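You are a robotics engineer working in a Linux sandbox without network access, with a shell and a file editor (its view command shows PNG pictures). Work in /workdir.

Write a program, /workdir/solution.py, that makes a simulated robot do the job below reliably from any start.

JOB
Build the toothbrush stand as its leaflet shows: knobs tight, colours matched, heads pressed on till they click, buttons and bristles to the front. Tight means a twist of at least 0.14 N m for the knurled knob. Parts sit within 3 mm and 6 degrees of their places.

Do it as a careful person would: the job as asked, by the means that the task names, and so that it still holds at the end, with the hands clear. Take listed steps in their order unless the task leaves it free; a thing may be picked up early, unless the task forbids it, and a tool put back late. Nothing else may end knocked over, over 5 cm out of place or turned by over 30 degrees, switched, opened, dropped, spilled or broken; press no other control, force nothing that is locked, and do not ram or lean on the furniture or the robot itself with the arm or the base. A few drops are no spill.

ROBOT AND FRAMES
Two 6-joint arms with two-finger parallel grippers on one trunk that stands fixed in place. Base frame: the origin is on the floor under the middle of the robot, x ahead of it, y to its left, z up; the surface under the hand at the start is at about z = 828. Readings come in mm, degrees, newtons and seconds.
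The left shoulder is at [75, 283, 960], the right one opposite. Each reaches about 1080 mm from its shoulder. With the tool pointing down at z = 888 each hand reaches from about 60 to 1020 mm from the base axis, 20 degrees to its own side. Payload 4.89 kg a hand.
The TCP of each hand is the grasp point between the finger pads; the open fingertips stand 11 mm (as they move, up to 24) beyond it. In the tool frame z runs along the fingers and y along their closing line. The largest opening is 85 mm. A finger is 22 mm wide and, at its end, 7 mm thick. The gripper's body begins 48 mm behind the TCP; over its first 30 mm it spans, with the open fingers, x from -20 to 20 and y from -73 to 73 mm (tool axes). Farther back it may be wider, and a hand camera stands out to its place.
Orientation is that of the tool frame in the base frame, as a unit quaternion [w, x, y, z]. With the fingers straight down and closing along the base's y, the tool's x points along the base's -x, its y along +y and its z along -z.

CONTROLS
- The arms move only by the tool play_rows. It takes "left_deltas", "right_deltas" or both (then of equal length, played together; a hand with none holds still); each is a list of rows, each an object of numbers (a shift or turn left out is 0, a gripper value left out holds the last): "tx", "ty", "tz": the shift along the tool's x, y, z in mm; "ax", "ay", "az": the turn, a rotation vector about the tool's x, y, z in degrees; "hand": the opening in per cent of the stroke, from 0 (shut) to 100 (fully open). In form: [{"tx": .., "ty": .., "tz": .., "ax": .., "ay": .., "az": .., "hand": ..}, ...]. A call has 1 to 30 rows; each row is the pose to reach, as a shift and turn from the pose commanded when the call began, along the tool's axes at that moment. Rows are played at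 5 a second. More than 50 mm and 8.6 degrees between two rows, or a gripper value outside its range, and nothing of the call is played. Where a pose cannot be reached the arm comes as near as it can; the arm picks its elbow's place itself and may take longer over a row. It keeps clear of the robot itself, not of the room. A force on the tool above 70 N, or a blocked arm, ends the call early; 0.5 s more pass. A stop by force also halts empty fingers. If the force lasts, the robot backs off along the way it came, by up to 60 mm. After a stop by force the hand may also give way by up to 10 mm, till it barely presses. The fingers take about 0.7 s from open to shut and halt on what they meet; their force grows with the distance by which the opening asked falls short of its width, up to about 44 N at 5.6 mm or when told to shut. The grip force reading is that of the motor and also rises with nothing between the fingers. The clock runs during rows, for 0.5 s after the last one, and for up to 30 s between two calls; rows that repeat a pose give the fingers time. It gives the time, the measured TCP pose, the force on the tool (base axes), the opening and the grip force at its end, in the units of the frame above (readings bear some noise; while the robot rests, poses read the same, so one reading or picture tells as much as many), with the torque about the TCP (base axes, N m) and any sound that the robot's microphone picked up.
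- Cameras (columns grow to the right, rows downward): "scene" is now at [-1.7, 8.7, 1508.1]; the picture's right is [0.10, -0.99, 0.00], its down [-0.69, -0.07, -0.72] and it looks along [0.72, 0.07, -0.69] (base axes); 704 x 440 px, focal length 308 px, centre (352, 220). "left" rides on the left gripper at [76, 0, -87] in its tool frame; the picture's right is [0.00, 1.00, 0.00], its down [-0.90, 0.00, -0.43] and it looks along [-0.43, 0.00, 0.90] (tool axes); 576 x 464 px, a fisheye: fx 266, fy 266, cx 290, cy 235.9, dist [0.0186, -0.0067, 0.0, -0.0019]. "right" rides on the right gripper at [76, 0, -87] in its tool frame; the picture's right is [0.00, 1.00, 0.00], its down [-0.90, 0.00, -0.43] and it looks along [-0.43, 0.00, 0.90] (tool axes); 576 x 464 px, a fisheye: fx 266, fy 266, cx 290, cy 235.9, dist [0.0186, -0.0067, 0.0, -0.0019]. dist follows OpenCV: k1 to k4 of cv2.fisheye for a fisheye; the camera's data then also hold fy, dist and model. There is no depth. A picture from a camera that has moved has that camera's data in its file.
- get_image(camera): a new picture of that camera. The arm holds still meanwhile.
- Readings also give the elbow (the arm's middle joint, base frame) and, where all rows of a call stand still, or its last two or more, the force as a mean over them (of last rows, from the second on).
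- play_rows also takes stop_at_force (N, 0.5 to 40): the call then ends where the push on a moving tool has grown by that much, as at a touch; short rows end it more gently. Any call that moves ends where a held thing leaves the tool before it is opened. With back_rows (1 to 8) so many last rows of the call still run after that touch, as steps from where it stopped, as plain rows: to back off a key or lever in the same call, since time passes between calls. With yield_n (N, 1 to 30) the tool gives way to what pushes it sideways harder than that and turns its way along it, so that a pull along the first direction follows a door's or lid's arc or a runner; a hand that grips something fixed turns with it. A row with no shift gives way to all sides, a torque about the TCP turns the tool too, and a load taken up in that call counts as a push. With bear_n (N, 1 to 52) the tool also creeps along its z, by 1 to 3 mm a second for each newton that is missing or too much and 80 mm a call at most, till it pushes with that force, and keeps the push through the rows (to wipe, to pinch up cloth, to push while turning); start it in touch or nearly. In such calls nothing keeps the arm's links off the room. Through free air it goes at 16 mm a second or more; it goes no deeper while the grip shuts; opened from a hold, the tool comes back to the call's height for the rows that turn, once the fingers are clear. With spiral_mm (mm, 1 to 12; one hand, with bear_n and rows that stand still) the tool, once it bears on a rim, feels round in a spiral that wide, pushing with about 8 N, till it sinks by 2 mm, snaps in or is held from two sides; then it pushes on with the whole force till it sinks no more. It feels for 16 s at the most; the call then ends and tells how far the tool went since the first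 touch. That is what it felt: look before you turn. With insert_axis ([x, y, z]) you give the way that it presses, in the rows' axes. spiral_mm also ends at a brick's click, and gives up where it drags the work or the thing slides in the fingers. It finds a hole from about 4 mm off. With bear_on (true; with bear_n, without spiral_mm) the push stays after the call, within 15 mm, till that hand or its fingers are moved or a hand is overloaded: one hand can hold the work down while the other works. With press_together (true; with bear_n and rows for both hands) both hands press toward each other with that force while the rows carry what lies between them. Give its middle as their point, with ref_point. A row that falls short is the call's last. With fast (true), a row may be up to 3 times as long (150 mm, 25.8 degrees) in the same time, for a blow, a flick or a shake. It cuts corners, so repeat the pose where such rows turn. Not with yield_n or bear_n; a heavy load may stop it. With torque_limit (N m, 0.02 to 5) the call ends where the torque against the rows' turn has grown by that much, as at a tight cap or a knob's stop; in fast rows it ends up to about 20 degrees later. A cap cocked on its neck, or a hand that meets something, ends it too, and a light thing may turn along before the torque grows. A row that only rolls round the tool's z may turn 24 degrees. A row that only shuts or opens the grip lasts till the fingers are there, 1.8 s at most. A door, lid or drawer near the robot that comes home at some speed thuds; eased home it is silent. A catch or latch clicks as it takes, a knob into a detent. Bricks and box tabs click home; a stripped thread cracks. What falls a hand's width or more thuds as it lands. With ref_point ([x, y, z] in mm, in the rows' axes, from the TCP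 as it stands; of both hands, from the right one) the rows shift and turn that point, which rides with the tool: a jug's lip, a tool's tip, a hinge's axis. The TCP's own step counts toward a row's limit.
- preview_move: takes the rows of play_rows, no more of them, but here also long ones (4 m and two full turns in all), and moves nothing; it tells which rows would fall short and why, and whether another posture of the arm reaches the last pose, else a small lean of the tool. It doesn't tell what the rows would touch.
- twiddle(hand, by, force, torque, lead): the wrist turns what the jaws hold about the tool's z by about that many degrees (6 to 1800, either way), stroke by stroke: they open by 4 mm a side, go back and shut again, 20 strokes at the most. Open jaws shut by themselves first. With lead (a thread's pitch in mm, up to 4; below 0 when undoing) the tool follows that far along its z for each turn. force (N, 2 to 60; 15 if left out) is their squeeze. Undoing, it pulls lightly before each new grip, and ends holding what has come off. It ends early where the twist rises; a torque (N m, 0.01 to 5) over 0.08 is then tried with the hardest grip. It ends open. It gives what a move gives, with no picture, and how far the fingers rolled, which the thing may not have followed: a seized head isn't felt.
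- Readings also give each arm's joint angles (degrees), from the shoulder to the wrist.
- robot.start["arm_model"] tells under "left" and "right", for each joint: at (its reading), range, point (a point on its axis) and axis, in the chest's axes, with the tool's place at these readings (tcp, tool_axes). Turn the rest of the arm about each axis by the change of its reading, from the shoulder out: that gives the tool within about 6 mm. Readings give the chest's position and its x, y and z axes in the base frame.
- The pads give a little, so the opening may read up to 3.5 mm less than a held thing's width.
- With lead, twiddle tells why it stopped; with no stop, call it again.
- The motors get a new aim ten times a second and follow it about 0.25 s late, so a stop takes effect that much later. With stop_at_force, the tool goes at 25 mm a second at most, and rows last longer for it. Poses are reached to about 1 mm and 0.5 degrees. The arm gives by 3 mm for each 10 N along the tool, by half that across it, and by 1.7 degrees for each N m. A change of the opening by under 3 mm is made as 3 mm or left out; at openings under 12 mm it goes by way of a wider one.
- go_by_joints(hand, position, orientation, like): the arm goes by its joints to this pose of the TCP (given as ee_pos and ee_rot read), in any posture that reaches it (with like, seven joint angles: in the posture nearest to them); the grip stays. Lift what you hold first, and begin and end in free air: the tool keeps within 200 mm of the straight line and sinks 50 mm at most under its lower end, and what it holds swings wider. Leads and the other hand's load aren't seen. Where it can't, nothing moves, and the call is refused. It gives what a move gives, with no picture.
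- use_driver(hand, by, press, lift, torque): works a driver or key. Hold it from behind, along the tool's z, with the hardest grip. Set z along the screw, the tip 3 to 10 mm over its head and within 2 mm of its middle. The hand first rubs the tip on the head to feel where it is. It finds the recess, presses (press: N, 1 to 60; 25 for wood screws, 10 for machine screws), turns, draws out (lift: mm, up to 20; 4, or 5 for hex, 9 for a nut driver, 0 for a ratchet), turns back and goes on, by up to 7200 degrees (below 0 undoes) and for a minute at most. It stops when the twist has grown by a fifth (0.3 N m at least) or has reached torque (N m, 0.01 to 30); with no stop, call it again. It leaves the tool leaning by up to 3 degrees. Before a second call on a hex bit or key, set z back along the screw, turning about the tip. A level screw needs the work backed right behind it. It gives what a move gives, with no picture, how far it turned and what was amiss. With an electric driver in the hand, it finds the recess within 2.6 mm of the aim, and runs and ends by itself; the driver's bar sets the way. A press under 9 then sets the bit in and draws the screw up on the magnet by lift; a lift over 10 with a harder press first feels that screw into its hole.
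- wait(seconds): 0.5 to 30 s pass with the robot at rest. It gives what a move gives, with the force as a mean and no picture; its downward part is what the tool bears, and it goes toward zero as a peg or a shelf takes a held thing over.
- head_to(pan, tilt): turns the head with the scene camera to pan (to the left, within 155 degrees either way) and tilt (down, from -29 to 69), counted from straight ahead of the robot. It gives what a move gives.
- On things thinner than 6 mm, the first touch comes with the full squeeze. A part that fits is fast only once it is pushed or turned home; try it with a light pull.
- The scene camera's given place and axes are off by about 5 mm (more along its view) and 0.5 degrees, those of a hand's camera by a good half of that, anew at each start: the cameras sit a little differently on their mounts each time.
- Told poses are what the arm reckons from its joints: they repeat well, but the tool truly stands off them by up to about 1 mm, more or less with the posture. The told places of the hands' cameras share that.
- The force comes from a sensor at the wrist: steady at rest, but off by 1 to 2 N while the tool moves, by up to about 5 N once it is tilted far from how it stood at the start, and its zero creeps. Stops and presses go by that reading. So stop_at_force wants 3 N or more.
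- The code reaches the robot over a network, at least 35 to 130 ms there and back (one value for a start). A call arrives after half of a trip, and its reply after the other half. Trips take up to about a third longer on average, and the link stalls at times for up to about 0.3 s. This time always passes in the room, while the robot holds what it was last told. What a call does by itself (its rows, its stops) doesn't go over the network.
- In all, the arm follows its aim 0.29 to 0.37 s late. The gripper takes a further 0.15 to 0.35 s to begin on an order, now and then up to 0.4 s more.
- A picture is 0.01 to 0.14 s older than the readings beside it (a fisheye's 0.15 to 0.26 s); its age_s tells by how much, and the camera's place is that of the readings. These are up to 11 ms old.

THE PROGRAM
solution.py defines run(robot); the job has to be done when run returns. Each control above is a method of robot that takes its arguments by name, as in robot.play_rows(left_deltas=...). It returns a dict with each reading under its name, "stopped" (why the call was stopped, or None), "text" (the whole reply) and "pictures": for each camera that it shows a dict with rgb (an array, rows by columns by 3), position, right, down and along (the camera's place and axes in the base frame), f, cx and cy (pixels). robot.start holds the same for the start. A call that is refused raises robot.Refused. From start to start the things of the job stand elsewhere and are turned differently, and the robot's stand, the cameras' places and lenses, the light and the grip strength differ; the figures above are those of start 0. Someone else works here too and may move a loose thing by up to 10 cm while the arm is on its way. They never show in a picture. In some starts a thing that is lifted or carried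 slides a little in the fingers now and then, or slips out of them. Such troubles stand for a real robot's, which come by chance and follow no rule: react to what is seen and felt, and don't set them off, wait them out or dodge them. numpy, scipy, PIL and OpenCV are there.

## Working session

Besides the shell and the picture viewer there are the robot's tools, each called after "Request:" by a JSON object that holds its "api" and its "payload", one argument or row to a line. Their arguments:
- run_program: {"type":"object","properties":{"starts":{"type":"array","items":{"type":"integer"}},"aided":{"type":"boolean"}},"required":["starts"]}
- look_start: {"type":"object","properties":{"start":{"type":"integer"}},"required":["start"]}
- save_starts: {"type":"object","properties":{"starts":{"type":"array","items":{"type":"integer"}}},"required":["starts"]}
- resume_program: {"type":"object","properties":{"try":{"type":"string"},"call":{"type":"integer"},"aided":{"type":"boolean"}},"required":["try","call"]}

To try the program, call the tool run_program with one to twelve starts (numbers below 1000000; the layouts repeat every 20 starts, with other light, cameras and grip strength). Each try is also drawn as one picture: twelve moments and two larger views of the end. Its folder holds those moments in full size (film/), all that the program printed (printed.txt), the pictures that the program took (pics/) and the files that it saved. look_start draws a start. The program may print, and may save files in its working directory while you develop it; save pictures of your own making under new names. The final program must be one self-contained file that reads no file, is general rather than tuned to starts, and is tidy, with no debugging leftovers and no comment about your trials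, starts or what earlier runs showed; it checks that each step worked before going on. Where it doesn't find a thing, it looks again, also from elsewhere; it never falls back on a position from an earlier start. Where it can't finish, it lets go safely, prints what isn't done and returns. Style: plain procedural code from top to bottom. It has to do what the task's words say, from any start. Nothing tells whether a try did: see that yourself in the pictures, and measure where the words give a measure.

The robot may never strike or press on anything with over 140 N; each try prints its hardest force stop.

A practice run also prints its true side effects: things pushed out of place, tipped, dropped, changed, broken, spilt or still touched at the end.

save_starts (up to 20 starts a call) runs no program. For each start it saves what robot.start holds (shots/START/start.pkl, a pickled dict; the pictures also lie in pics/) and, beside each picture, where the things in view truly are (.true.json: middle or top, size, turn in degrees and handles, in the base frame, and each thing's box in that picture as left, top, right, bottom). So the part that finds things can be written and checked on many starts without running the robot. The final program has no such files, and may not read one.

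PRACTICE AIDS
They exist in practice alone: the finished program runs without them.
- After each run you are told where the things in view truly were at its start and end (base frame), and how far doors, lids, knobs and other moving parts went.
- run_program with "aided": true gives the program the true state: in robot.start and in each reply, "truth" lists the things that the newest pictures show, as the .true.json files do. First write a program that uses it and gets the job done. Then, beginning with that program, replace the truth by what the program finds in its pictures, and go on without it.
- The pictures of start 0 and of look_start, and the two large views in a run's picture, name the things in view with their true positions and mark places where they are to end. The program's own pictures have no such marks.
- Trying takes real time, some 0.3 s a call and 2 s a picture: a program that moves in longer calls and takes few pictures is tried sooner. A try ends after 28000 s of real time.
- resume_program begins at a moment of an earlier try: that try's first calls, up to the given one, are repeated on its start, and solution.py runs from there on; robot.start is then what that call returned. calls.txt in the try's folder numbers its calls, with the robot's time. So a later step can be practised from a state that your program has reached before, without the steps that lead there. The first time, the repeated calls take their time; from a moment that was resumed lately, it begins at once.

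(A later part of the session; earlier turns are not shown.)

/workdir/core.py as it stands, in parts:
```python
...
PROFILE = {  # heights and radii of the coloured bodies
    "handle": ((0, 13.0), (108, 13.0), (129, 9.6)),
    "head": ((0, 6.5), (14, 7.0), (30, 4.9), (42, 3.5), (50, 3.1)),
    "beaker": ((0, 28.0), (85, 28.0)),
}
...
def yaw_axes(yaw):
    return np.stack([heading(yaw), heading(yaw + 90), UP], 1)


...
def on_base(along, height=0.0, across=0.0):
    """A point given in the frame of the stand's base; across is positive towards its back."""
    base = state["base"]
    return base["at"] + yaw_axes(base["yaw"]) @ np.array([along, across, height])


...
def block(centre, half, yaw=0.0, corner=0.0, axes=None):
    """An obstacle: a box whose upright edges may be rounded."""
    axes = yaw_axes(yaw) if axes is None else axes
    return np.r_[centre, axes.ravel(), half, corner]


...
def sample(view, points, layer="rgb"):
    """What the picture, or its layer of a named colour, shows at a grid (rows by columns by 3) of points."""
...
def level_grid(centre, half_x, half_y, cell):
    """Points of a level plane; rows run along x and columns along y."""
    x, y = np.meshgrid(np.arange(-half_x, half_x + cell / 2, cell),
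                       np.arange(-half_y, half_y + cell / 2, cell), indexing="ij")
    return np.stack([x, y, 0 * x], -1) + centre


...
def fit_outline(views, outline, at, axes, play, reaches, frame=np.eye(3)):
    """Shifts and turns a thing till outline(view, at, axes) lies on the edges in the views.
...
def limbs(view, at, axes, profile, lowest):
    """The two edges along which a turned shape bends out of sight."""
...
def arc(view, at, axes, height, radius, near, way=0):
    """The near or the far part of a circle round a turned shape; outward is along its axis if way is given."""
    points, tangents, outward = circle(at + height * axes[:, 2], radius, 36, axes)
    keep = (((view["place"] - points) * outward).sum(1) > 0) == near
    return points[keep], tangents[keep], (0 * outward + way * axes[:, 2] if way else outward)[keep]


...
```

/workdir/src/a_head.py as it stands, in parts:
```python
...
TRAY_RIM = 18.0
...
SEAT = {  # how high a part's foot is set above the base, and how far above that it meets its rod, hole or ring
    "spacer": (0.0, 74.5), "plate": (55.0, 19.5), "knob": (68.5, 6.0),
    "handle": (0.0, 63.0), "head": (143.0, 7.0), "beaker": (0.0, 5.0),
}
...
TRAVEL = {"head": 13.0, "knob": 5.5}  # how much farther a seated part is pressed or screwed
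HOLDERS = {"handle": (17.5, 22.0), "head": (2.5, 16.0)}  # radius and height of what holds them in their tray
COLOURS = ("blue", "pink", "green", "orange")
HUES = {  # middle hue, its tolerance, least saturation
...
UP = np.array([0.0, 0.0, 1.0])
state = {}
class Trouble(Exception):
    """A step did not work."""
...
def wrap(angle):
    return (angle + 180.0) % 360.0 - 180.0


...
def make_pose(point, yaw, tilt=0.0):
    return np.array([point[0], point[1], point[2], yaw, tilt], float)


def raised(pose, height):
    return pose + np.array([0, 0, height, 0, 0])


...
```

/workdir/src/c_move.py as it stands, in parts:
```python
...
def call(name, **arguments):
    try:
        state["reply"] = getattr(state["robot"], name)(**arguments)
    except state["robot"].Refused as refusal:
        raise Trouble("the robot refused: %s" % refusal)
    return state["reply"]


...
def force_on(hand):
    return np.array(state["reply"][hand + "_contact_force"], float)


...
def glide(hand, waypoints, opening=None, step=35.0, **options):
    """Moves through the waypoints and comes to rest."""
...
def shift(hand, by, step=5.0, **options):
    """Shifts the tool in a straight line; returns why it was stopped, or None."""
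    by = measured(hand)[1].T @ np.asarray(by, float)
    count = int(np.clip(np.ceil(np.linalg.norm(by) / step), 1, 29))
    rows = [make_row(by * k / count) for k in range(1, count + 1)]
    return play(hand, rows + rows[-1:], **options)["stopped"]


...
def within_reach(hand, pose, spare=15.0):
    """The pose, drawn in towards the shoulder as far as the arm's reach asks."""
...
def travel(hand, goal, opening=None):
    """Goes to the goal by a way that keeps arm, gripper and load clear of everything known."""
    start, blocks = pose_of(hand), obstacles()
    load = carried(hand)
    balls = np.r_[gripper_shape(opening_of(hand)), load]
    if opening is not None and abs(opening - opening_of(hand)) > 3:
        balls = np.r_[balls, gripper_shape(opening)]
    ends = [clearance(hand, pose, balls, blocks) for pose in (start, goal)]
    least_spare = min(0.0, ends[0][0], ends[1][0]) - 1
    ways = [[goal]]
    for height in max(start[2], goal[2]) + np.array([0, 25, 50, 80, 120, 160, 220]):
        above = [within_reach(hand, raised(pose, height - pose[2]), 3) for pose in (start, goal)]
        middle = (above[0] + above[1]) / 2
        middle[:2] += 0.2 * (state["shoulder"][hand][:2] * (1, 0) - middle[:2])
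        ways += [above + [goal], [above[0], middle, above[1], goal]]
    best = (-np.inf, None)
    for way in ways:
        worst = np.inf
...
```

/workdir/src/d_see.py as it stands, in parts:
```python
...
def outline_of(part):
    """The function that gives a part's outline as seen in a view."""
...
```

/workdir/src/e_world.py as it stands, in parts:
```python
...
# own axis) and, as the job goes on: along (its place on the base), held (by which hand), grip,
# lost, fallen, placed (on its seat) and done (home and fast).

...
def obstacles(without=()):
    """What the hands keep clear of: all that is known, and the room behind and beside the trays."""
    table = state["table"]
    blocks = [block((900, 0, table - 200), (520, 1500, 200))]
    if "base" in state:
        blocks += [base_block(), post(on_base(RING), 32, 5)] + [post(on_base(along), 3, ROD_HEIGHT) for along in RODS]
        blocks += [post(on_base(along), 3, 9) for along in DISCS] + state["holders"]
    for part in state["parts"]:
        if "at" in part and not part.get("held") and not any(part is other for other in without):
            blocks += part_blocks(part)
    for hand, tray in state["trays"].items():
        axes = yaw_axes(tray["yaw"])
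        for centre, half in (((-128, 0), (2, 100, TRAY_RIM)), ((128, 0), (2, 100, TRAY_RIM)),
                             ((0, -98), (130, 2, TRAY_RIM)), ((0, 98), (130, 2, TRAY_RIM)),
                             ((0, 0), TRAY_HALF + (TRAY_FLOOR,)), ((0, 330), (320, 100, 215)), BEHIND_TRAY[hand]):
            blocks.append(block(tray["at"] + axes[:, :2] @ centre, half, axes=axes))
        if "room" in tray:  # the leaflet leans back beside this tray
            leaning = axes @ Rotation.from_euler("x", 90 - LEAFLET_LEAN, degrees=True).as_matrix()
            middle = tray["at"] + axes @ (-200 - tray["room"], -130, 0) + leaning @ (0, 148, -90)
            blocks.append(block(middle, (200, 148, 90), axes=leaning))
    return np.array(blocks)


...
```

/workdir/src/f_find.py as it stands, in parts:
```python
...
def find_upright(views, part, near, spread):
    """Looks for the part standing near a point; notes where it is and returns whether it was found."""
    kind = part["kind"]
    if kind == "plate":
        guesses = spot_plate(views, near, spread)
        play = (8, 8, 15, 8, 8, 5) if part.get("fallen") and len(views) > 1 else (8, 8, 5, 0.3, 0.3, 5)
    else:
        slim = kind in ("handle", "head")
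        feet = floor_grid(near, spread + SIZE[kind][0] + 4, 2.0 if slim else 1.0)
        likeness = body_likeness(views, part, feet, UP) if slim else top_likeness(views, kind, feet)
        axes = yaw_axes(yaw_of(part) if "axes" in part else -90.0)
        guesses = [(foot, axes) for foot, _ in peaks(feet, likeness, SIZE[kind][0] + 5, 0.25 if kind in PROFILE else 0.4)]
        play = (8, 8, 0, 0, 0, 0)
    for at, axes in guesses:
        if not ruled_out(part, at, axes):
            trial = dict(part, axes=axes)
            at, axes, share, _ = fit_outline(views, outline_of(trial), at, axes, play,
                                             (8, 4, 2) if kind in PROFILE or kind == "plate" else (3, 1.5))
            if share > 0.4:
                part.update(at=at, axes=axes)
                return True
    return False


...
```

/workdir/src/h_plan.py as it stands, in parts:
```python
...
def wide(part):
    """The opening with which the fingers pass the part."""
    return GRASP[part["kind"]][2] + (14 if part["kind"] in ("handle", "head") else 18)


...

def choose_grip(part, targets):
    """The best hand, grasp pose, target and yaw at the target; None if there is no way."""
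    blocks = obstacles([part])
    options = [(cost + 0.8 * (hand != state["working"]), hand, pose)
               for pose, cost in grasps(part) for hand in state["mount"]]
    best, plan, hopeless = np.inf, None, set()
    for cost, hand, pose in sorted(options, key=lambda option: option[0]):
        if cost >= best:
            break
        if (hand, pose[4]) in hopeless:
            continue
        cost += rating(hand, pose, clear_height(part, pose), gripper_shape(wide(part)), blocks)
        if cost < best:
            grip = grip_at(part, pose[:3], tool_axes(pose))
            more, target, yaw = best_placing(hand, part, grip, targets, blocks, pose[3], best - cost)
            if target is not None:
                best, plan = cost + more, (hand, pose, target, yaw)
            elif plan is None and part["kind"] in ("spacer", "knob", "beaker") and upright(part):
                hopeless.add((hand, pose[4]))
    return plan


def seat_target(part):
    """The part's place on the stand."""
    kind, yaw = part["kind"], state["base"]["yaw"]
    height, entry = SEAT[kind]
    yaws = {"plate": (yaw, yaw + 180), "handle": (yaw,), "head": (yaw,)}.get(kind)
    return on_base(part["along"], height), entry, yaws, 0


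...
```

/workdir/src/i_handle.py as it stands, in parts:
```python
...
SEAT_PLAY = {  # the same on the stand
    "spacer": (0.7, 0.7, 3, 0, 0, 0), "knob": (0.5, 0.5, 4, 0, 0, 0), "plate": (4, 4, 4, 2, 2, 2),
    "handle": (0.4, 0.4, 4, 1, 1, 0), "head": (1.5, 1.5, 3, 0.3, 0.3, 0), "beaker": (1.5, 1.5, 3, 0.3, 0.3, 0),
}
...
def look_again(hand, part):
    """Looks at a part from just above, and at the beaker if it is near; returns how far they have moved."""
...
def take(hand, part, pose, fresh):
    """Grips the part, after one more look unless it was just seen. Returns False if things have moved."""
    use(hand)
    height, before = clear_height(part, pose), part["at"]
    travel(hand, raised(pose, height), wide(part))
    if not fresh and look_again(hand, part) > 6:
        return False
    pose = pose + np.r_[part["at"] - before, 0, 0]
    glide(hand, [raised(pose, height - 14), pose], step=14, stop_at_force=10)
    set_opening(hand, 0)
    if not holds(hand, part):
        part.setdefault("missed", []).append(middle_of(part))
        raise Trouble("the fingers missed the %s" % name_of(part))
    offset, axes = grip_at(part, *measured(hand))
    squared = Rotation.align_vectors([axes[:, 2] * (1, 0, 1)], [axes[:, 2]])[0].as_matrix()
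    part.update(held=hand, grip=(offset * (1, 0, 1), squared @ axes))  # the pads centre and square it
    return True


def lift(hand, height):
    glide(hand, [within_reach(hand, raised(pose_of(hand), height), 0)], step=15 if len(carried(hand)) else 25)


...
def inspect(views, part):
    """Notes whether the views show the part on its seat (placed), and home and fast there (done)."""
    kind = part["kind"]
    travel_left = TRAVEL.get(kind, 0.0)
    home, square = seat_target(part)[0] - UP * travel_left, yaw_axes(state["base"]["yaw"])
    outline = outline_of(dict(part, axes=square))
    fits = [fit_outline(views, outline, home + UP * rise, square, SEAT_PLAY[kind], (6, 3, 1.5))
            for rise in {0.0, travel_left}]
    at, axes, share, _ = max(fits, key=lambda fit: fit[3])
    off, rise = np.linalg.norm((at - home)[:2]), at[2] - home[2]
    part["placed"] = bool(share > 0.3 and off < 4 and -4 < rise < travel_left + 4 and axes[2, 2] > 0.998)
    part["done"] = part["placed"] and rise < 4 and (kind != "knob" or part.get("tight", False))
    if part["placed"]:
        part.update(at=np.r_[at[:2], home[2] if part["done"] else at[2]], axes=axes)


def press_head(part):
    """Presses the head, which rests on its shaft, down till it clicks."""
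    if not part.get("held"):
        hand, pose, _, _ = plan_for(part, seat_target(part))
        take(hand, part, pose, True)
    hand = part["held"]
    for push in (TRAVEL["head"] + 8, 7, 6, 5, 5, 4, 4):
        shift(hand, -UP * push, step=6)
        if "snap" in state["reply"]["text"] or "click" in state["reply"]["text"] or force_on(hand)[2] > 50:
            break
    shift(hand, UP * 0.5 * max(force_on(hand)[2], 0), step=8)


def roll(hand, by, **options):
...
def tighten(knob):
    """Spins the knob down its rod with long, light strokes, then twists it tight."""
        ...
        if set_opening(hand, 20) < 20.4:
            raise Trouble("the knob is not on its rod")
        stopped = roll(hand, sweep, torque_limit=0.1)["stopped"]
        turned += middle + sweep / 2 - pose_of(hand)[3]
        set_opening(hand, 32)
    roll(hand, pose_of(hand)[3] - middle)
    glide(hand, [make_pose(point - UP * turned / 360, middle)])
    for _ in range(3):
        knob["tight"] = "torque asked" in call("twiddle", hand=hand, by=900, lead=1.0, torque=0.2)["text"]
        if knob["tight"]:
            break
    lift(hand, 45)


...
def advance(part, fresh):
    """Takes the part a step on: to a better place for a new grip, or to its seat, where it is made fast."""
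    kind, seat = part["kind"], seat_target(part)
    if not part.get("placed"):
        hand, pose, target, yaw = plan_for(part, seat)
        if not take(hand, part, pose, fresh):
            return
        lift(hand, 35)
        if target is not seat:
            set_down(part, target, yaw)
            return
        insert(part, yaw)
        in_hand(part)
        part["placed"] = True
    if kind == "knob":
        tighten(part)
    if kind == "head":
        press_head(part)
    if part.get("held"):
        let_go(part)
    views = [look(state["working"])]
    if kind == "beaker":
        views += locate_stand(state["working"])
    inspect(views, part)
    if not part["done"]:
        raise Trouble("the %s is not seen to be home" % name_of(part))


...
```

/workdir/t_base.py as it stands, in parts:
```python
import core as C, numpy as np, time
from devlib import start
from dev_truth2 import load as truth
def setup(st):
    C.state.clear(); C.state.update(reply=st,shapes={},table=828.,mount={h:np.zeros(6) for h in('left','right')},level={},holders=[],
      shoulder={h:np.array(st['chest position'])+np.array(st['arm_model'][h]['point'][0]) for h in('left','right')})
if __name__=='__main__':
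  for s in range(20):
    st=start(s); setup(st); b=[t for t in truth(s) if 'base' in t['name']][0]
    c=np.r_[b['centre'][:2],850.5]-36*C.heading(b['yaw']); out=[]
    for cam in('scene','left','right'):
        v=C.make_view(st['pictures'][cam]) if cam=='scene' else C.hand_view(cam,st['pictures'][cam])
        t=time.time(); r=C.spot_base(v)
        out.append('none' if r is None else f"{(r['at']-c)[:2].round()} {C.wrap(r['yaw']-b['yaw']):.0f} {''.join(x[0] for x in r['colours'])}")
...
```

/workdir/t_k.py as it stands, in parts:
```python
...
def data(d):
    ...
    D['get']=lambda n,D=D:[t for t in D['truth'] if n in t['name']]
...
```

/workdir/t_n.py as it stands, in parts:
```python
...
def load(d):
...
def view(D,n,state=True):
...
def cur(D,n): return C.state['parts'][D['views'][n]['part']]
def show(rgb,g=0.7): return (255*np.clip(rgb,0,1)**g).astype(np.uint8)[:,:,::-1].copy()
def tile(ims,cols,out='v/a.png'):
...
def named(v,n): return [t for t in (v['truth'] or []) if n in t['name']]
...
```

View /workdir/v/a.png

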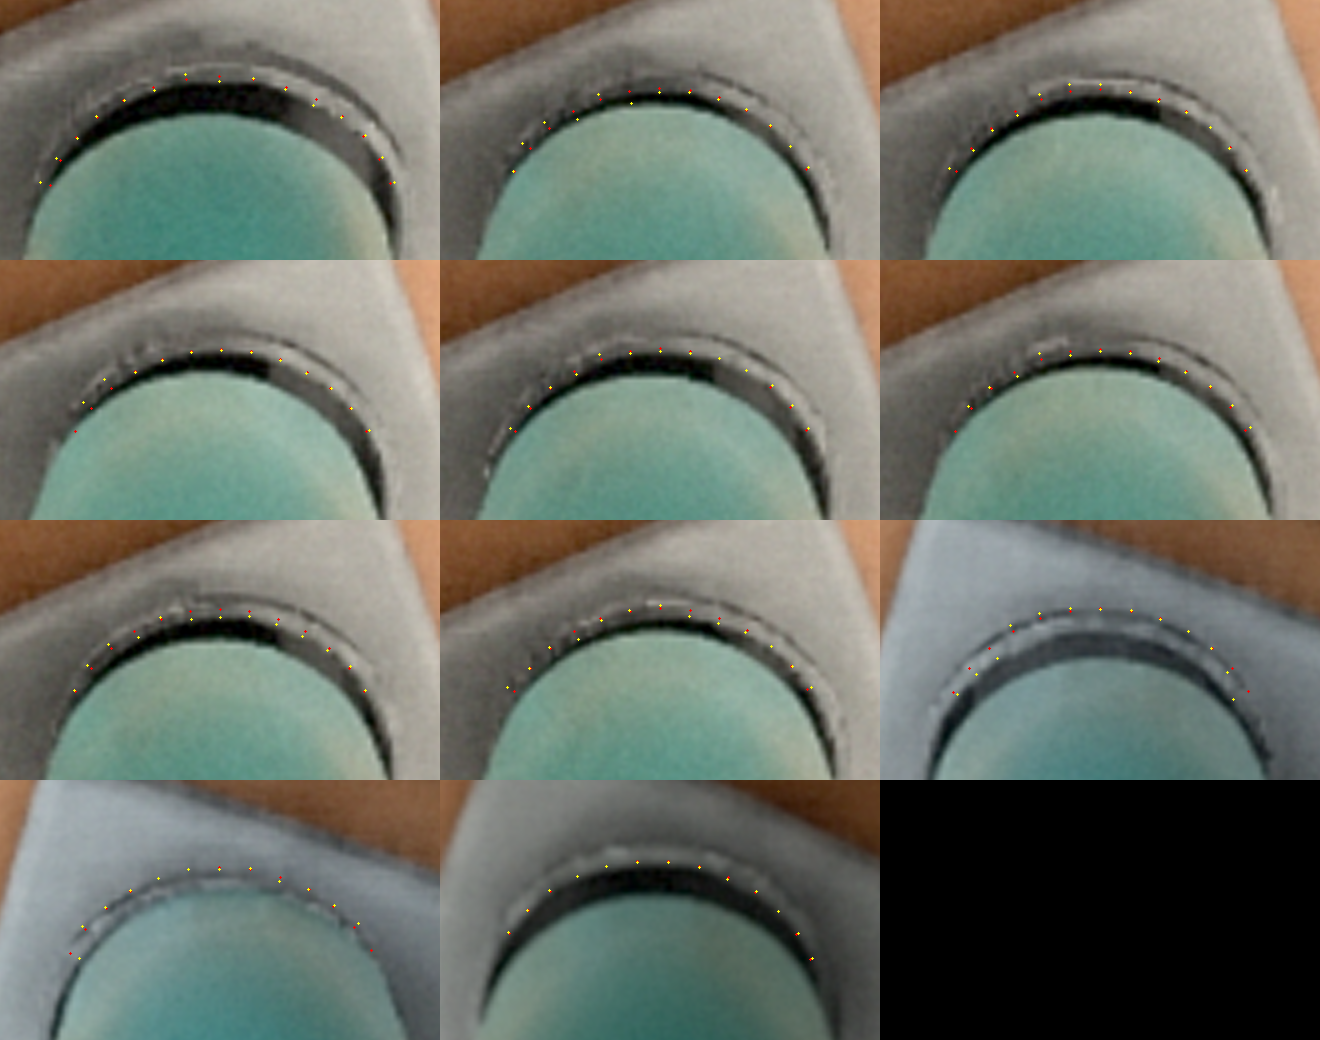

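```bash
cd /workdir && cat > t_x.py <<'E'
from t_n import *
import glob
rng=np.random.default_rng(0)
def ol(view,at,axes):
    seen=view,at,axes
    return [C.arc(*seen,85,25.3,True)+("dark",None), C.arc(*seen,85,28,False)+("teal",None), C.arc(*seen,0,28,True,-1)+(None,None)]
def ol2(view,at,axes):
    return ol(view,at,axes)+[C.limbs(view,at,axes,C.PROFILE['beaker'],0)+('teal',None)]
ims=[]
for run,sets in (('013_start18',((70,),(70,71),(72,73,74))),('013_start5',((83,),(83,84)))):
    D=load(run)
    for ns in sets:
        vs=[view(D,n) for n in ns]; p=cur(D,ns[-1]); t=named(vs[0],'beaker')[0]
        for o in (ol,ol2):
            a,x,s,c=C.fit_outline(vs,o,C.on_base(159),np.eye(3),(3,3,3,6,6,0),(12,6,3,1.5))
            print(run,ns,o.__name__,np.round(a+x[:,2]*42.5-t['centre'],1),np.round(a-C.on_base(159),1),'lean',round(np.degrees(np.arccos(x[2,2])),1),t['tilt'],round(s,2),c)
for f in sorted(glob.glob('runs/01[13]*/data.pkl')):
    run=f.split('/')[1]; D=load(run)
    for n,k in enumerate(D['views']):
        if not k['tag'].startswith('look_again') and 'survey_tray' not in k['tag']: continue
        b=k['parts'][-1]
        v=view(D,n); t=named(v,'beaker')
        if not t or t[0]['tilt']>3 or b.get('placed') or (k['part'] or 0) not in (0,1,2,3,4,13): continue
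        foot=np.array(t[0]['centre'])-(0,0,42.5)
        if np.linalg.norm(foot-v['tool'][0])>300: continue
        out=[]
        for o in (ol,ol2):
            a,x,s,c=C.fit_outline([v],o,foot+rng.normal(size=3)*(2,2,0),np.eye(3),(8,8,0,0,0,0),(8,4,2))
            out.append(f"{np.round(a-foot,1)[:2]} {s:.2f} {c}")
        print(run,n,k['tag'][:12],' | '.join(out))
E
python3 t_x.py
```

```text
013_start18 (70,) ol [ 0.8 -0.7 -1.6] [-4.4  5.6  3. ] lean 11.0 11 0.92 47
013_start18 (70,) ol2 [ 0.9 -1.5 -1.9] [-4.3  4.3  2.6] lean 10.4 11 0.59 54
013_start18 (70, 71) ol [0.4 0.3 0.8] [-4.7  6.7  5.4] lean 11.1 11 0.91 94
013_start18 (70, 71) ol2 [0.3 0.1 0.7] [-4.9  6.4  5.2] lean 11.0 11 0.72 131
013_start18 (72, 73, 74) ol [-1.2 -0.6  0.8] [-7.4  5.1  5.4] lean 11.2 11 0.75 117
013_start18 (72, 73, 74) ol2 [-0.4 -0.1  0.8] [-6.1  6.1  5.4] lean 11.3 11 0.74 204
013_start5 (83,) ol [-0.1 -1.9  0.1] [-0.5 -2.1 -0.8] lean 0.7 0 0.9 45
013_start5 (83,) ol2 [-0.1 -1.9  0.2] [-0.4 -2.1 -0.7] lean 0.8 0 0.61 55
013_start5 (83, 84) ol [-0.3 -1.3  1.6] [-0.6 -1.7  0.7] lean 0.8 0 0.79 81
013_start5 (83, 84) ol2 [-0.3 -1.4  1.6] [-0.7 -1.7  0.6] lean 0.8 0 0.58 106
011_start0 20 look_around/ [-0.1  0.5] 0.98 51 | [0.  0.5] 0.99 91
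011_start0 21 look_around/ [0.5 0. ] 0.96 49 | [ 0.5 -0. ] 0.95 86
011_start0 22 look_around/ [-0.4  0.6] 0.86 31 | [-0.4  0.6] 0.86 31
011_start0 23 look_around/ [ 0.7 -0.3] 0.60 31 | [ 0.8 -0.1] 0.63 58
011_start17 20 look_around/ [ 0.4 -0.5] 0.98 49 | [ 0.5 -0.7] 0.97 87
011_start17 21 look_around/ [-0.1 -0.1] 1.00 48 | [-0.1 -0.1] 0.98 86
011_start17 22 look_around/ [-0.5 -0.1] 0.96 46 | [-0.5 -0.1] 0.92 81
011_start17 23 look_around/ [ 0.4 -0.5] 0.79 41 | [ 0.4 -0.5] 0.89 82
011_start4 20 look_around/ [ 0.4 -0.3] 0.96 49 | [ 0.5 -0.3] 0.99 90
011_start4 21 look_around/ [ 0.4 -0.7] 0.98 50 | [ 0.4 -0.5] 0.93 85
011_start4 22 look_around/ [-0.1 -0.2] 0.89 32 | [-0.1 -0.2] 0.89 32
011_start4 23 look_around/ [ 0.9 -0.7] 0.66 33 | [ 1.1 -0.5] 0.79 71
013_start13 20 look_around/ [0.3 0.3] 0.94 48 | [0.4 0.4] 0.97 88
013_start13 21 look_around/ [0.  0.6] 0.96 49 | [0.3 0.7] 0.92 84
013_start13 22 look_around/ [-0.2  1.1] 0.86 36 | [-0.6  0.6] 0.74 61
013_start13 23 look_around/ [ 0.6 -0.2] 0.65 34 | [ 0.6 -0.2] 0.75 69
013_start13 24 look_again/t [ 1.5 -1.2] 0.87 45 | [ 1.2 -0.5] 0.86 79
013_start18 20 look_around/ [-0.1  1. ] 1.00 39 | [-0.1  1. ] 1.00 39
013_start18 21 look_around/ [-0.4  0.7] 0.98 49 | [-0.2  0.7] 0.92 83
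013_start18 22 look_around/ [-0.4  1.3] 0.89 32 | [-0.4  1.3] 0.89 32
013_start18 23 look_around/ [0.3 0.2] 0.71 37 | [0.5 0.4] 0.78 72
013_start18 24 look_again/t [-0.7  0.7] 0.47 14 | [-0.2  0.7] 0.67 43
013_start18 28 look_again/t [-0.3  0.2] 0.65 34 | [-0.4  0.2] 0.60 55
013_start18 31 look_again/t [-1.5 -0.1] 0.69 11 | [-1.5 -0. ] 0.86 31
013_start18 35 look_again/t [0. 0.] 0.65 26 | [0.1 0. ] 0.62 50
013_start18 38 look_again/t [ 4.5 -9.4] 0.00 0 | [ 1.9 -3.9] 0.59 19
013_start18 67 look_again/t [1.  0.6] 0.96 49 | [1.  0.6] 0.96 87
013_start2 20 look_around/ [0.5 0. ] 1.00 50 | [0.6 0. ] 0.99 89
013_start2 21 look_around/ [0.1 0.1] 1.00 48 | [0.2 0.1] 0.99 87
013_start2 22 look_around/ [-0.1  0.7] 0.98 47 | [-0.2  0.6] 0.98 86
013_start2 23 look_around/ [ 0.4 -0.3] 0.71 37 | [ 0.6 -0.1] 0.83 76
013_start2 24 look_again/t [-1.   2.8] 0.00 0 | [-0.9 -3.9] 0.00 0
013_start2 27 look_again/t [-0.1 -0.5] 0.74 26 | [ 0.  -0.4] 0.80 55
013_start2 30 look_again/t [ 0.6 -0.7] 0.56 20 | [-0.9 -0.7] 0.61 39
013_start2 34 look_again/t [ 0.4 -0.3] 0.84 42 | [ 0.4 -0.2] 0.70 63
013_start5 20 look_around/ [-0.1 -0.1] 1.00 49 | [-0.  0.] 1.00 89
013_start5 21 look_around/ [-0.1 -0.5] 1.00 48 | [ 0.  -0.5] 1.00 88
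013_start5 22 look_around/ [-0.2  0. ] 0.98 45 | [-0.3 -0.1] 0.99 85
013_start5 23 look_around/ [ 0.4 -1.1] 0.85 44 | [ 0.5 -1. ] 0.92 85
013_start5 24 look_again/t [ 0.2 -1.3] 0.67 8 | [ 0.4 -2. ] 0.31 10
013_start5 27 look_again/t [ 0.  -1.4] 0.75 39 | [-0.1 -1.3] 0.60 55
013_start5 30 look_again/t [-2.2  0.4] 0.71 37 | [-2.2  0.4] 0.71 65
013_start5 34 look_again/t [ 0.7 -0.7] 0.92 45 | [ 0.6 -0.7] 0.82 73
013_start5 37 look_again/t [-1.1 -4.2] 0.00 0 | [ 0.6 -2.3] 0.37 16
013_start5 81 look_again/t [-0.2 -0.4] 0.78 39 | [ 0.  -0.4] 0.94 85
```

```bash
cd /workdir && cat > t_x.py <<'E'
from t_n import *
ims=[]
for run,ns in (('013_start2',(35,40)),('013_start18',(67,)),('013_start5',(81,))):
    D=load(run); T=D['trays']['left']
    for n in ns:
        v=view(D,n)
        t=named(v,'tray'); t=[x for x in t if x['centre'][1]>0]
        print(run,n,np.round(T['at'],1),T['yaw'],t and (t[0]['centre'],t[0]['yaw']))
        g=C.level_grid(np.array([0,0,17.8]),140,110,0.4)
        im=show(C.sample(v,T['at']+g@C.yaw_axes(T['yaw']).T)*1.6,0.6)
        im=np.ascontiguousarray(im.transpose(1,0,2)[::-1])
        for x in range(-120,121,20): cv2.line(im,(int((x+140)/.4),0),(int((x+140)/.4),12),(0,255,255),1); cv2.putText(im,str(x),(int((x+140)/.4)-12,24),0,.35,(0,255,255),1)
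        for y in range(-100,101,20): cv2.line(im,(0,int((110-y)/.4)),(12,int((110-y)/.4)),(0,255,255),1); cv2.putText(im,str(y),(14,int((110-y)/.4)+4),0,.35,(0,255,255),1)
        ims.append(im)
tile(ims,2)
E
python3 t_x.py
```

```text
013_start2 35 [771.9 355.2 827.8] -88.0 ([771.0, 355.0, 837.0], -88.0)
013_start2 40 [771.9 355.2 827.8] -88.0 []
013_start18 67 [663.  302.4 828.2] -96.0 ([665.0, 302.0, 837.0], -95.0)
013_start5 81 [748.8 403.9 827.9] -88.0 ([748.0, 404.0, 837.0], -87.0)
```

View /workdir/v/a.png

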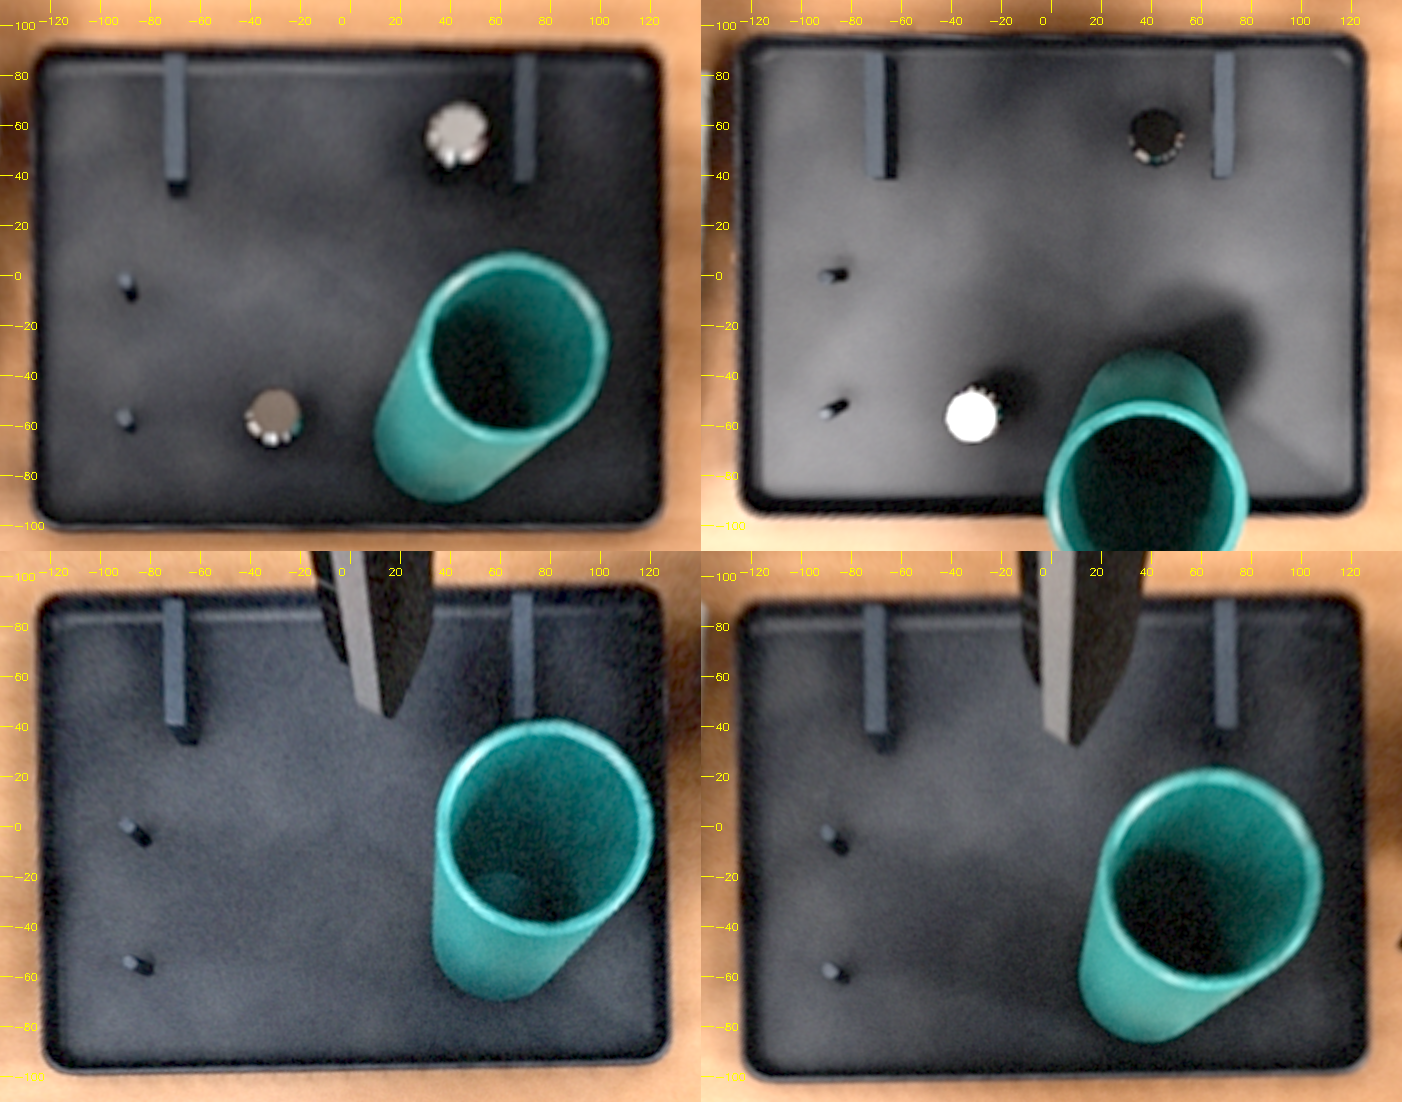

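```bash
cd /workdir && sed -n '/INSTALL knob/,/INSTALL beaker/p' runs/013_start5/out.txt | cut -c1-200 | awk 'NR<=45 || /head/ || /snap/ || /pressed/ || /click/' | head -120
```

```text
 160.6 INSTALL knob 106.0 cpu 9
 160.6  plan ('left', [739.0, 428.0, 859.0, 15.0, 0.0], 15, [775.0, 151.0, 919.0], 0)
 164.4  find knob True [739.3, 428.3, 831.9] err [0.3, -0.7, -0.1] yaw 15.0 lean 0.0/0 1.00(20) v34
 164.4  find beaker True [694.4, 361.7, 831.9] err [0.4, -0.3, 0.4] yaw -178.0 lean 0.0/0 0.86(65) v34
 168.8  took True [739.5, 428.5, 859.2, 14.9, -0.1] F=[0.3, -0.1, 0.7] op=21.4
 174.7  stand True [758.0, 46.6, 850.4] 80.33 0.79(133)
 174.7  grip [0.3, -0.3, 27.0] err [0.3, -0.7, -0.1] yaw 15.0 lean 0.2/0 1.00(18) v35
 178.3  poise miss [-0.2, -0.4, 0.1] [776.1, 151.7, 954.8, 15.4, -0.2] F=[0.4, -0.3, 0.1] op=21.4
 179.8  down 4 N left 2.9 [775.8, 151.6, 945.8, 15.4, -0.2] F=[0.1, -0.3, 1.4] op=21.4
 190.2   roll 312 [776.3, 151.7, 946.6, -166.4, 0.1] F=[-0.4, 2.8, 0.5] op=21.8 [-0.01, 0.05, 0.01] 17.3
 202.5   roll 312 [776.3, 151.6, 946.1, -166.3, 0.2] F=[0.6, 2.6, 0.7] op=21.8 [0.03, 0.07, 0.0] 17.4
 214.2   roll 312 [775.7, 151.5, 944.6, -166.3, 0.0] F=[-0.2, 0.1, -1.4] op=21.8 [-0.06, -0.01, -0.01] 17.9
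 228.1   roll 312 [775.8, 151.7, 943.2, -166.1, 0.0] F=[0.2, -0.4, -1.9] op=21.8 [0.03, 0.02, -0.03] 17.8
 241.2   roll 312 [775.8, 151.1, 943.3, -165.9, 0.0] F=[0.8, -0.2, 0.9] op=21.4 [0.03, 0.1, 0.01] 17.8
 252.6   roll 312 [776.4, 151.7, 942.3, -166.4, 0.2] F=[2.9, 2.5, 0.5] op=21.4 [0.02, 0.0, 0.0] 17.8
 284.2     > twiddle ['fingers rolled: 275.0', 'strokes: 4', 'stopped: the twist at the wrist rose to the torque asked for']
 284.2     twiddled [775.6, 151.7, 941.4, -71.6, -0.4] F=[0.2, 0.0, 0.3] op=33.1 [-0.01, 0.02, -0.01]
 285.5  inspect knob True True [-0.5, -0.2, -5.5] err [-0.7, -1.1, 0.4] yaw -157.7 lean 0.0/0 z -4.7 0.75(15) 0.70(14) v36
 285.5 INSTALL knob -106.0 cpu 10
 285.5  plan ('left', [690.0, 433.0, 860.0, -45.0, -10.0], -30, [740.0, -58.0, 919.0], 0)
 290.6  find knob True [691.9, 430.5, 831.9] err [-0.1, -0.5, -0.1] yaw -3.0 lean 0.0/0 0.95(18) v37
 290.6  find beaker False [694.4, 361.7, 831.9] err [0.4, -0.3, 0.4] yaw -178.0 lean 0.0/0  v37
 294.8  took True [690.5, 432.3, 860.9, -44.7, -9.8] F=[0.0, -0.7, 0.9] op=21.4
 302.0  stand True [758.4, 46.5, 850.4] 80.4 0.64(109)
 302.0  grip [2.6, -0.6, 28.5] err [-0.2, -0.9, 0.2] yaw -2.6 lean 0.1/0 0.76(13) v38
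 303.3  poise miss [-0.1, -0.5, -0.4] [739.1, -55.8, 956.8, -29.8, -9.9] F=[0.2, -0.7, 0.5] op=21.4
 304.8  down 4 N left 3.1 [738.5, -56.5, 947.5, -29.8, -9.9] F=[0.5, -0.1, 0.8] op=21.4
 310.1  stand True [758.3, 47.0, 850.4] 80.31 0.77(143)
 322.0   roll 312 [741.1, -57.7, 945.7, -183.8, -0.2] F=[-0.5, 0.1, 0.7] op=21.8 [0.01, -0.04, -0.02] 17.8
 335.4   roll 312 [740.3, -57.5, 945.2, -183.6, -0.0] F=[-0.4, -0.4, -1.9] op=21.4 [0.01, -0.03, -0.03] 17.2
 349.1   roll 312 [740.4, -57.4, 944.2, -183.4, 0.0] F=[-0.8, 0.2, -1.4] op=21.4 [-0.01, -0.08, -0.02] 18.0
 363.2   roll 312 [741.0, -57.4, 943.4, -183.3, 0.0] F=[-0.1, -0.4, -2.3] op=21.4 [0.02, 0.01, -0.03] 17.1
 376.8   roll 312 [740.1, -57.5, 942.8, -183.6, -0.1] F=[0.3, -0.3, -2.1] op=21.4 [0.03, 0.07, -0.04] 16.6
 391.0   roll 312 [740.5, -57.5, 942.0, -183.8, -0.1] F=[-0.1, -0.6, -1.8] op=21.4 [0.08, 0.01, -0.03] 17.1
 424.9     > twiddle ['fingers rolled: 293.0', 'strokes: 4', 'stopped: the twist at the wrist rose to the torque asked for']
 424.9     twiddled [740.4, -57.4, 940.4, -109.2, -0.6] F=[-0.3, -0.6, 0.7] op=33.1 [0.09, -0.06, -0.01]
 426.2  inspect knob False False [-0.5, -0.2, 0.1] err [-1.0, -0.7, 6.0] yaw -2.2 lean 0.1/0 z 0.0 0.00(0) 0.00(0) v40
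 426.2 PRINT Mishap: the knob is not seen to be home
 426.2 RECOVER [740.3, -57.6, 985.7, -109.2, -0.6] F=[0.3, -0.2, 0.3] op=33.1
 435.6  stand True [757.9, 46.6, 850.4] 80.44 0.71(133) 0.72(135)
 441.9  inspect knob True True [-0.0, 0.1, -5.5] err [-0.7, -0.8, 0.4] yaw 153.4 lean 0.0/0 z -4.9 0.70(39) 0.68(38) v43
 441.9 INSTALL orange handle 67.5 cpu 12
 441.9  plan ('right', [813.0, -208.0, 940.0, -120.0, -10.0], 50, [769.0, 113.0, 850.0], 0)
 451.8  find orange handle True [812.7, -209.9, 831.9] err [-1.3, -0.9, -0.1] yaw -0.1 lean 0.0/0 0.59(45) v44
 458.4  took True [813.4, -209.5, 939.8, -120.2, -10.0] F=[-0.6, 0.9, 0.7] op=25.7
 583.8 INSTALL orange head 67.5 cpu 17
 588.6  find orange head False [717.5, -271.1, 831.9] err [0.5, -0.1, -0.1] yaw -0.1 lean 0.0/0 0.12(7) v58
 588.6   ! take the orange head is not where it was 
 588.6 PRINT Mishap: the orange head is not where it was
 603.6  find orange head True [717.4, -271.5, 831.9] err [0.4, -0.5, -0.1] yaw -0.1 lean 0.0/0 0.61(104) v61
 624.1  find orange head True [718.0, -271.2, 831.9] err [1.0, -0.2, -0.1] yaw -0.1 lean 0.0/0 0.57(165) v66
 649.0     > play_rows ['heard: snap']
 650.3  pressed [768.9, 113.7, 1035.9, 170.7, 20.4] F=[0.4, 0.7, 5.4] op=12.9
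 654.2  inspect orange head True True [1.1, -1.1, -13.0] err [-1.8, 0.1, 0.4] yaw -0.3 lean 0.0/0 z -1.9 0.46(26) 0.45(25) v68
 654.2 INSTALL green head 22.5 cpu 19
 661.4  find green head True [716.0, -147.5, 831.9] err [-1.0, -0.5, -0.1] yaw -0.1 lean 0.0/0 0.61(35) v69
 695.3     > play_rows ['heard: snap']
 696.6  pressed [764.8, 69.3, 1035.9, 170.7, 10.3] F=[0.9, 0.5, 6.1] op=12.9
 700.7  inspect green head True True [1.2, -1.0, -13.0] err [-1.9, -0.7, 0.4] yaw -0.4 lean 0.0/0 z -4.8 0.47(27) 0.46(26) v72
 700.7 INSTALL pink head -22.5 cpu 20
 707.9  find pink head True [716.3, -333.3, 831.9] err [-0.7, -0.3, -0.1] yaw -0.1 lean 0.0/0 0.79(45) v73
 737.0     > play_rows ['heard: snap']
 738.1  pressed [755.5, 23.6, 1036.0, 170.4, -0.6] F=[0.3, 0.2, 2.4] op=12.9
 741.6  inspect pink head True True [0.8, -1.3, -13.0] err [-1.3, -0.4, 0.4] yaw -0.4 lean 0.1/0 z -6.1 0.70(40) 0.70(40) v76
 741.6 INSTALL blue head -67.5 cpu 21
 748.8  find blue head True [716.2, -209.1, 831.9] err [-0.8, -0.1, -0.1] yaw -0.1 lean 0.0/0 0.84(48) v77
 779.1     > play_rows ['heard: snap']
 780.5  pressed [748.2, -21.0, 1036.2, 170.7, 0.5] F=[-0.3, 0.2, 3.7] op=12.9
 784.2  inspect blue head True True [0.9, -0.6, -13.0] err [-1.6, -0.1, 0.4] yaw 0.3 lean 0.0/1 z -5.9 0.89(51) 0.88(50) v80
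```

```bash
cd /workdir && cp -r src old/src5 && python3 - <<'E'
import re
def sub(f,a,b,n=1):
    s=open(f).read(); assert s.count(a)==n,(f,a,s.count(a)); open(f,'w').write(s.replace(a,b))
# beaker outline
sub('src/d_see.py','''        if kind == "beaker":
            strands += [arc(*seen, height, radius, False) + (colour, None), arc(*seen, 0, radius, True, -1) + (colour, None)]
''','''        if kind == "beaker":  # from close by, its glossy sides only mirror what is around
            strands = [] if part.get("held") else strands
            strands += [arc(*seen, height, 25.3, True) + ("dark", None), arc(*seen, height, radius, False) + (colour, None),
                        arc(*seen, 0, radius, True, -1) + (None, None)]
''')
sub('src/f_find.py','''        play = (8, 8, 0, 0, 0, 0)
''','''        play = (8, 8, 4, 6, 6, 0) if kind == "beaker" and part.get("fallen") else (8, 8, 0, 0, 0, 0)
''')
sub('src/i_handle.py','"beaker": (1.5, 1.5, 3, 0.3, 0.3, 0),','"beaker": (3, 3, 3, 6, 6, 0),')
# tray furniture
sub('src/a_head.py','''HOLDERS = {"handle": (17.5, 22.0), "head": (2.5, 16.0)}  # radius and height of what holds them in their tray
''','''HOLDERS = {  # radius and height of what holds a part in its tray
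    "spacer": (3.0, 15.0), "handle": (17.5, 22.0), "head": (2.5, 16.0),
}
''')
sub('src/e_world.py','''        if "room" in tray:  # the leaflet leans back beside this tray
''','''        if "room" in tray:  # this tray has rests for the plate, and the leaflet leans back beside it
            blocks += [block(tray["at"] + axes @ (along, 64, 0), (5, 28, TRAY_RIM), axes=axes) for along in (-70, 70)]
''')
# travel refuses goals out of reach
sub('src/c_move.py','''    least_spare = min(0.0, ends[0][0], ends[1][0]) - 1
''','''    if ends[1][0] < -12:
        raise Trouble("the %s hand cannot reach there" % hand)
    least_spare = min(0.0, ends[0][0], ends[1][0]) - 1
''')
# grasps that have failed before
sub('src/h_plan.py','''def choose_grip(part, targets):''','''def times_tried(part, pose):
    """How often the part has been reached for in much this way."""
    return sum(np.linalg.norm(pose[:3] - tried[:3]) < 12 and abs(wrap(2 * (pose[3] - tried[3]))) < 50
               and abs(pose[4] - tried[4]) < 15 for tried in part.get("tried", ()))


def choose_grip(part, targets):''')
sub('src/h_plan.py','''    options = [(cost + 0.8 * (hand != state["working"]), hand, pose)
''','''    options = [(cost + 0.8 * (hand != state["working"]) + 3 * times_tried(part, pose), hand, pose)
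''')
sub('src/i_handle.py','''    travel(hand, raised(pose, height), wide(part))
    if not fresh and look_again(hand, part) > 6:
        return False
    pose = pose + np.r_[part["at"] - before, 0, 0]
''','''    above = raised(pose, height)
    if not fresh and part["kind"] == "head" and pose[4] > 5:  # from straight above it would hide itself
        above = within_reach(hand, make_pose(above, pose[3]), 3)
    travel(hand, above, wide(part))
    if not fresh and look_again(hand, part) > 6:
        return False
    pose = pose + np.r_[part["at"] - before, 0, 0]
    part.setdefault("tried", []).append(pose)
    if abs(above[4] - pose[4]) > 1:
        glide(hand, [raised(pose, height)])
''')
# fast flag
sub('src/i_handle.py','''    """Notes whether the views show the part on its seat (placed), and home and fast there (done)."""
    kind = part["kind"]
    travel_left = TRAVEL.get(kind, 0.0)
    home, square = seat_target(part)[0] - UP * travel_left, yaw_axes(state["base"]["yaw"])
    outline = outline_of(dict(part, axes=square))
    fits = [fit_outline(views, outline, home + UP * rise, square, SEAT_PLAY[kind], (6, 3, 1.5))
            for rise in {0.0, travel_left}]
    at, axes, share, _ = max(fits, key=lambda fit: fit[3])
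    off, rise = np.linalg.norm((at - home)[:2]), at[2] - home[2]
    part["placed"] = bool(share > 0.3 and off < 4 and -4 < rise < travel_left + 4 and axes[2, 2] > 0.998)
    part["done"] = part["placed"] and rise < 4 and (kind != "knob" or part.get("tight", False))
    if part["placed"]:
        part.update(at=np.r_[at[:2], home[2] if part["done"] else at[2]], axes=axes)
''','''    """Notes whether the views show the part on its seat (placed); it is done if it is also fast there."""
    kind = part["kind"]
    seat, square = seat_target(part)[0] - UP * TRAVEL.get(kind, 0) * part.get("fast", 0), yaw_axes(state["base"]["yaw"])
    reaches = (12, 6, 3, 1.5) if kind == "beaker" else (6, 3, 1.5)
    at, axes, share, _ = fit_outline(views, outline_of(dict(part, axes=square)), seat, square, SEAT_PLAY[kind], reaches)
    there = np.linalg.norm((at - seat)[:2]) < 4 and abs(at[2] - seat[2]) < (15 if kind == "head" else 5)
    part["placed"] = bool(share > 0.3 and there and axes[2, 2] > 0.998)
    part["done"] = part["placed"] and part.get("fast", kind not in TRAVEL)
    if part["placed"]:
        part.update(at=np.r_[at[:2], seat[2]], axes=axes)
''')
sub('src/i_handle.py','''        shift(hand, -UP * push, step=6)
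        if "snap" in state["reply"]["text"] or "click" in state["reply"]["text"] or force_on(hand)[2] > 50:
            break
    shift(hand, UP * 0.5 * max(force_on(hand)[2], 0), step=8)
''','''        shift(hand, -UP * push, step=6)
        part["fast"] = "snap" in state["reply"]["text"] or "click" in state["reply"]["text"]
        if part["fast"] or force_on(hand)[2] > 50:
            break
    shift(hand, UP * 0.5 * max(force_on(hand)[2], 0), step=8)
''')
sub('src/i_handle.py','''        knob["tight"] = "torque asked" in call("twiddle", hand=hand, by=900, lead=1.0, torque=0.2)["text"]
        if knob["tight"]:
            break
    lift(hand, 45)
''','''        knob["done"] = "torque asked" in call("twiddle", hand=hand, by=900, lead=1.0, torque=0.2)["text"]
        if knob["done"]:
            break
    knob["at"] = on_base(knob["along"], SEAT["knob"][0] - TRAVEL["knob"])
    lift(hand, 45)
''')
sub('src/i_handle.py','''    if kind == "knob":
        tighten(part)
    if kind == "head":
''','''    if kind == "knob":
        tighten(part)
        return
    if kind == "head":
''')
sub('src/e_world.py','''# lost, fallen, placed (on its seat) and done (home and fast).''','''# lost, fallen, placed (on its seat), fast (pressed home) and done.''')
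E
grep -n "def recover" -A28 src/i_handle.py; grep -n "PRINT\|INSTALL" runs/013_start2/out.txt | head -40
```

```text
313:def recover(part):
314-    """Frees the hand after a mishap, and finds out where the stand is and whether the part is on it."""
315-    hand, kind = state["working"], part["kind"]
316-    call("wait", seconds=1.0)
317-    seat, entry, _, _ = seat_target(part)
318-    if part.get("held"):
319-        in_hand(part)
320-    near_seat = "at" in part and np.linalg.norm((part["at"] - seat)[:2]) < 60
321-    if part.get("held") and holds(hand, part) and not part.get("placed"):
322-        lift(hand, max(25, near_seat * (seat[2] + entry + 12 - part["at"][2])))
323-        targets = resting_targets(part) + resting_targets(part, lying=True)
324-        _, target, yaw = best_placing(hand, part, part["grip"], targets, obstacles(), pose_of(hand)[3])
325-        if target is not None:
326-            part["fallen"] = part.get("fallen") or bool(target[3])
327-            set_down(part, target, yaw)
328-            locate_stand(hand)
329-            return
330-        feel_down(part, state["table"], 4)
331-    part.update(fallen=bool(part.get("fallen") or part.get("held") or near_seat), held=False, lost=True)
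332-    set_opening(hand, max(wide(part), opening_of(hand)))
333-    lift(hand, 60)
334-    if near_seat:
335-        views = locate_stand(hand)
336-        inspect(views + look_around(hand, seat + UP * SIZE[kind][1] / 2, SEAT_LOOKS), part)
337-        part["lost"] = not part["placed"]
338-
339-
340-def install(part, along):
341-    """Brings a part to its place on the stand and makes it fast; tries again after a mishap."""
19:  84.5 INSTALL spacer -106.0 cpu 6
29: 110.1 INSTALL spacer 106.0 cpu 7
39: 136.7 INSTALL plate 0.0 cpu 8
51: 165.6 INSTALL knob -106.0 cpu 9
55: 170.1 PRINT Mishap: the knob is not where it was
62: 213.8 PRINT Mishap: the left hand was stopped: stopped in row 7 (left hand): the force on the tool changed by as much as was asked; the commanded pose now lies on the row's line, as far along as the tool got
69: 257.9 PRINT Mishap: the left hand was stopped: stopped in row 7 (left hand): the force on the tool changed by as much as was asked; the commanded pose now lies on the row's line, as far along as the tool got
76: 302.1 PRINT Mishap: the left hand was stopped: stopped in row 6 (left hand): the force on the tool changed by as much as was asked; the commanded pose now lies on the row's line, as far along as the tool got
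83: 346.4 PRINT Mishap: the left hand was stopped: stopped in row 7 (left hand): the force on the tool changed by as much as was asked; the commanded pose now lies on the row's line, as far along as the tool got
90: 390.2 PRINT Mishap: the left hand was stopped: stopped in row 6 (left hand): the force on the tool changed by as much as was asked; the commanded pose now lies on the row's line, as far along as the tool got
97: 434.0 PRINT Mishap: the left hand was stopped: stopped in row 7 (left hand): the force on the tool changed by as much as was asked; the commanded pose now lies on the row's line, as far along as the tool got
104: 477.7 PRINT Mishap: the left hand was stopped: stopped in row 6 (left hand): the force on the tool changed by as much as was asked; the commanded pose now lies on the row's line, as far along as the tool got
111: 521.6 PRINT Mishap: the left hand was stopped: stopped in row 7 (left hand): the force on the tool changed by as much as was asked; the commanded pose now lies on the row's line, as far along as the tool got
118: 565.8 PRINT Mishap: the left hand was stopped: stopped in row 6 (left hand): the force on the tool changed by as much as was asked; the commanded pose now lies on the row's line, as far along as the tool got
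125: 609.4 PRINT Mishap: the left hand was stopped: stopped in row 7 (left hand): the force on the tool changed by as much as was asked; the commanded pose now lies on the row's line, as far along as the tool got
132: 653.1 PRINT Mishap: the left hand was stopped: stopped in row 7 (left hand): the force on the tool changed by as much as was asked; the commanded pose now lies on the row's line, as far along as the tool got
134: 661.8 PRINT Not done: knob, knob, blue handle, pink handle, green handle, orange handle, blue head, pink head, green head, orange head, beaker
```

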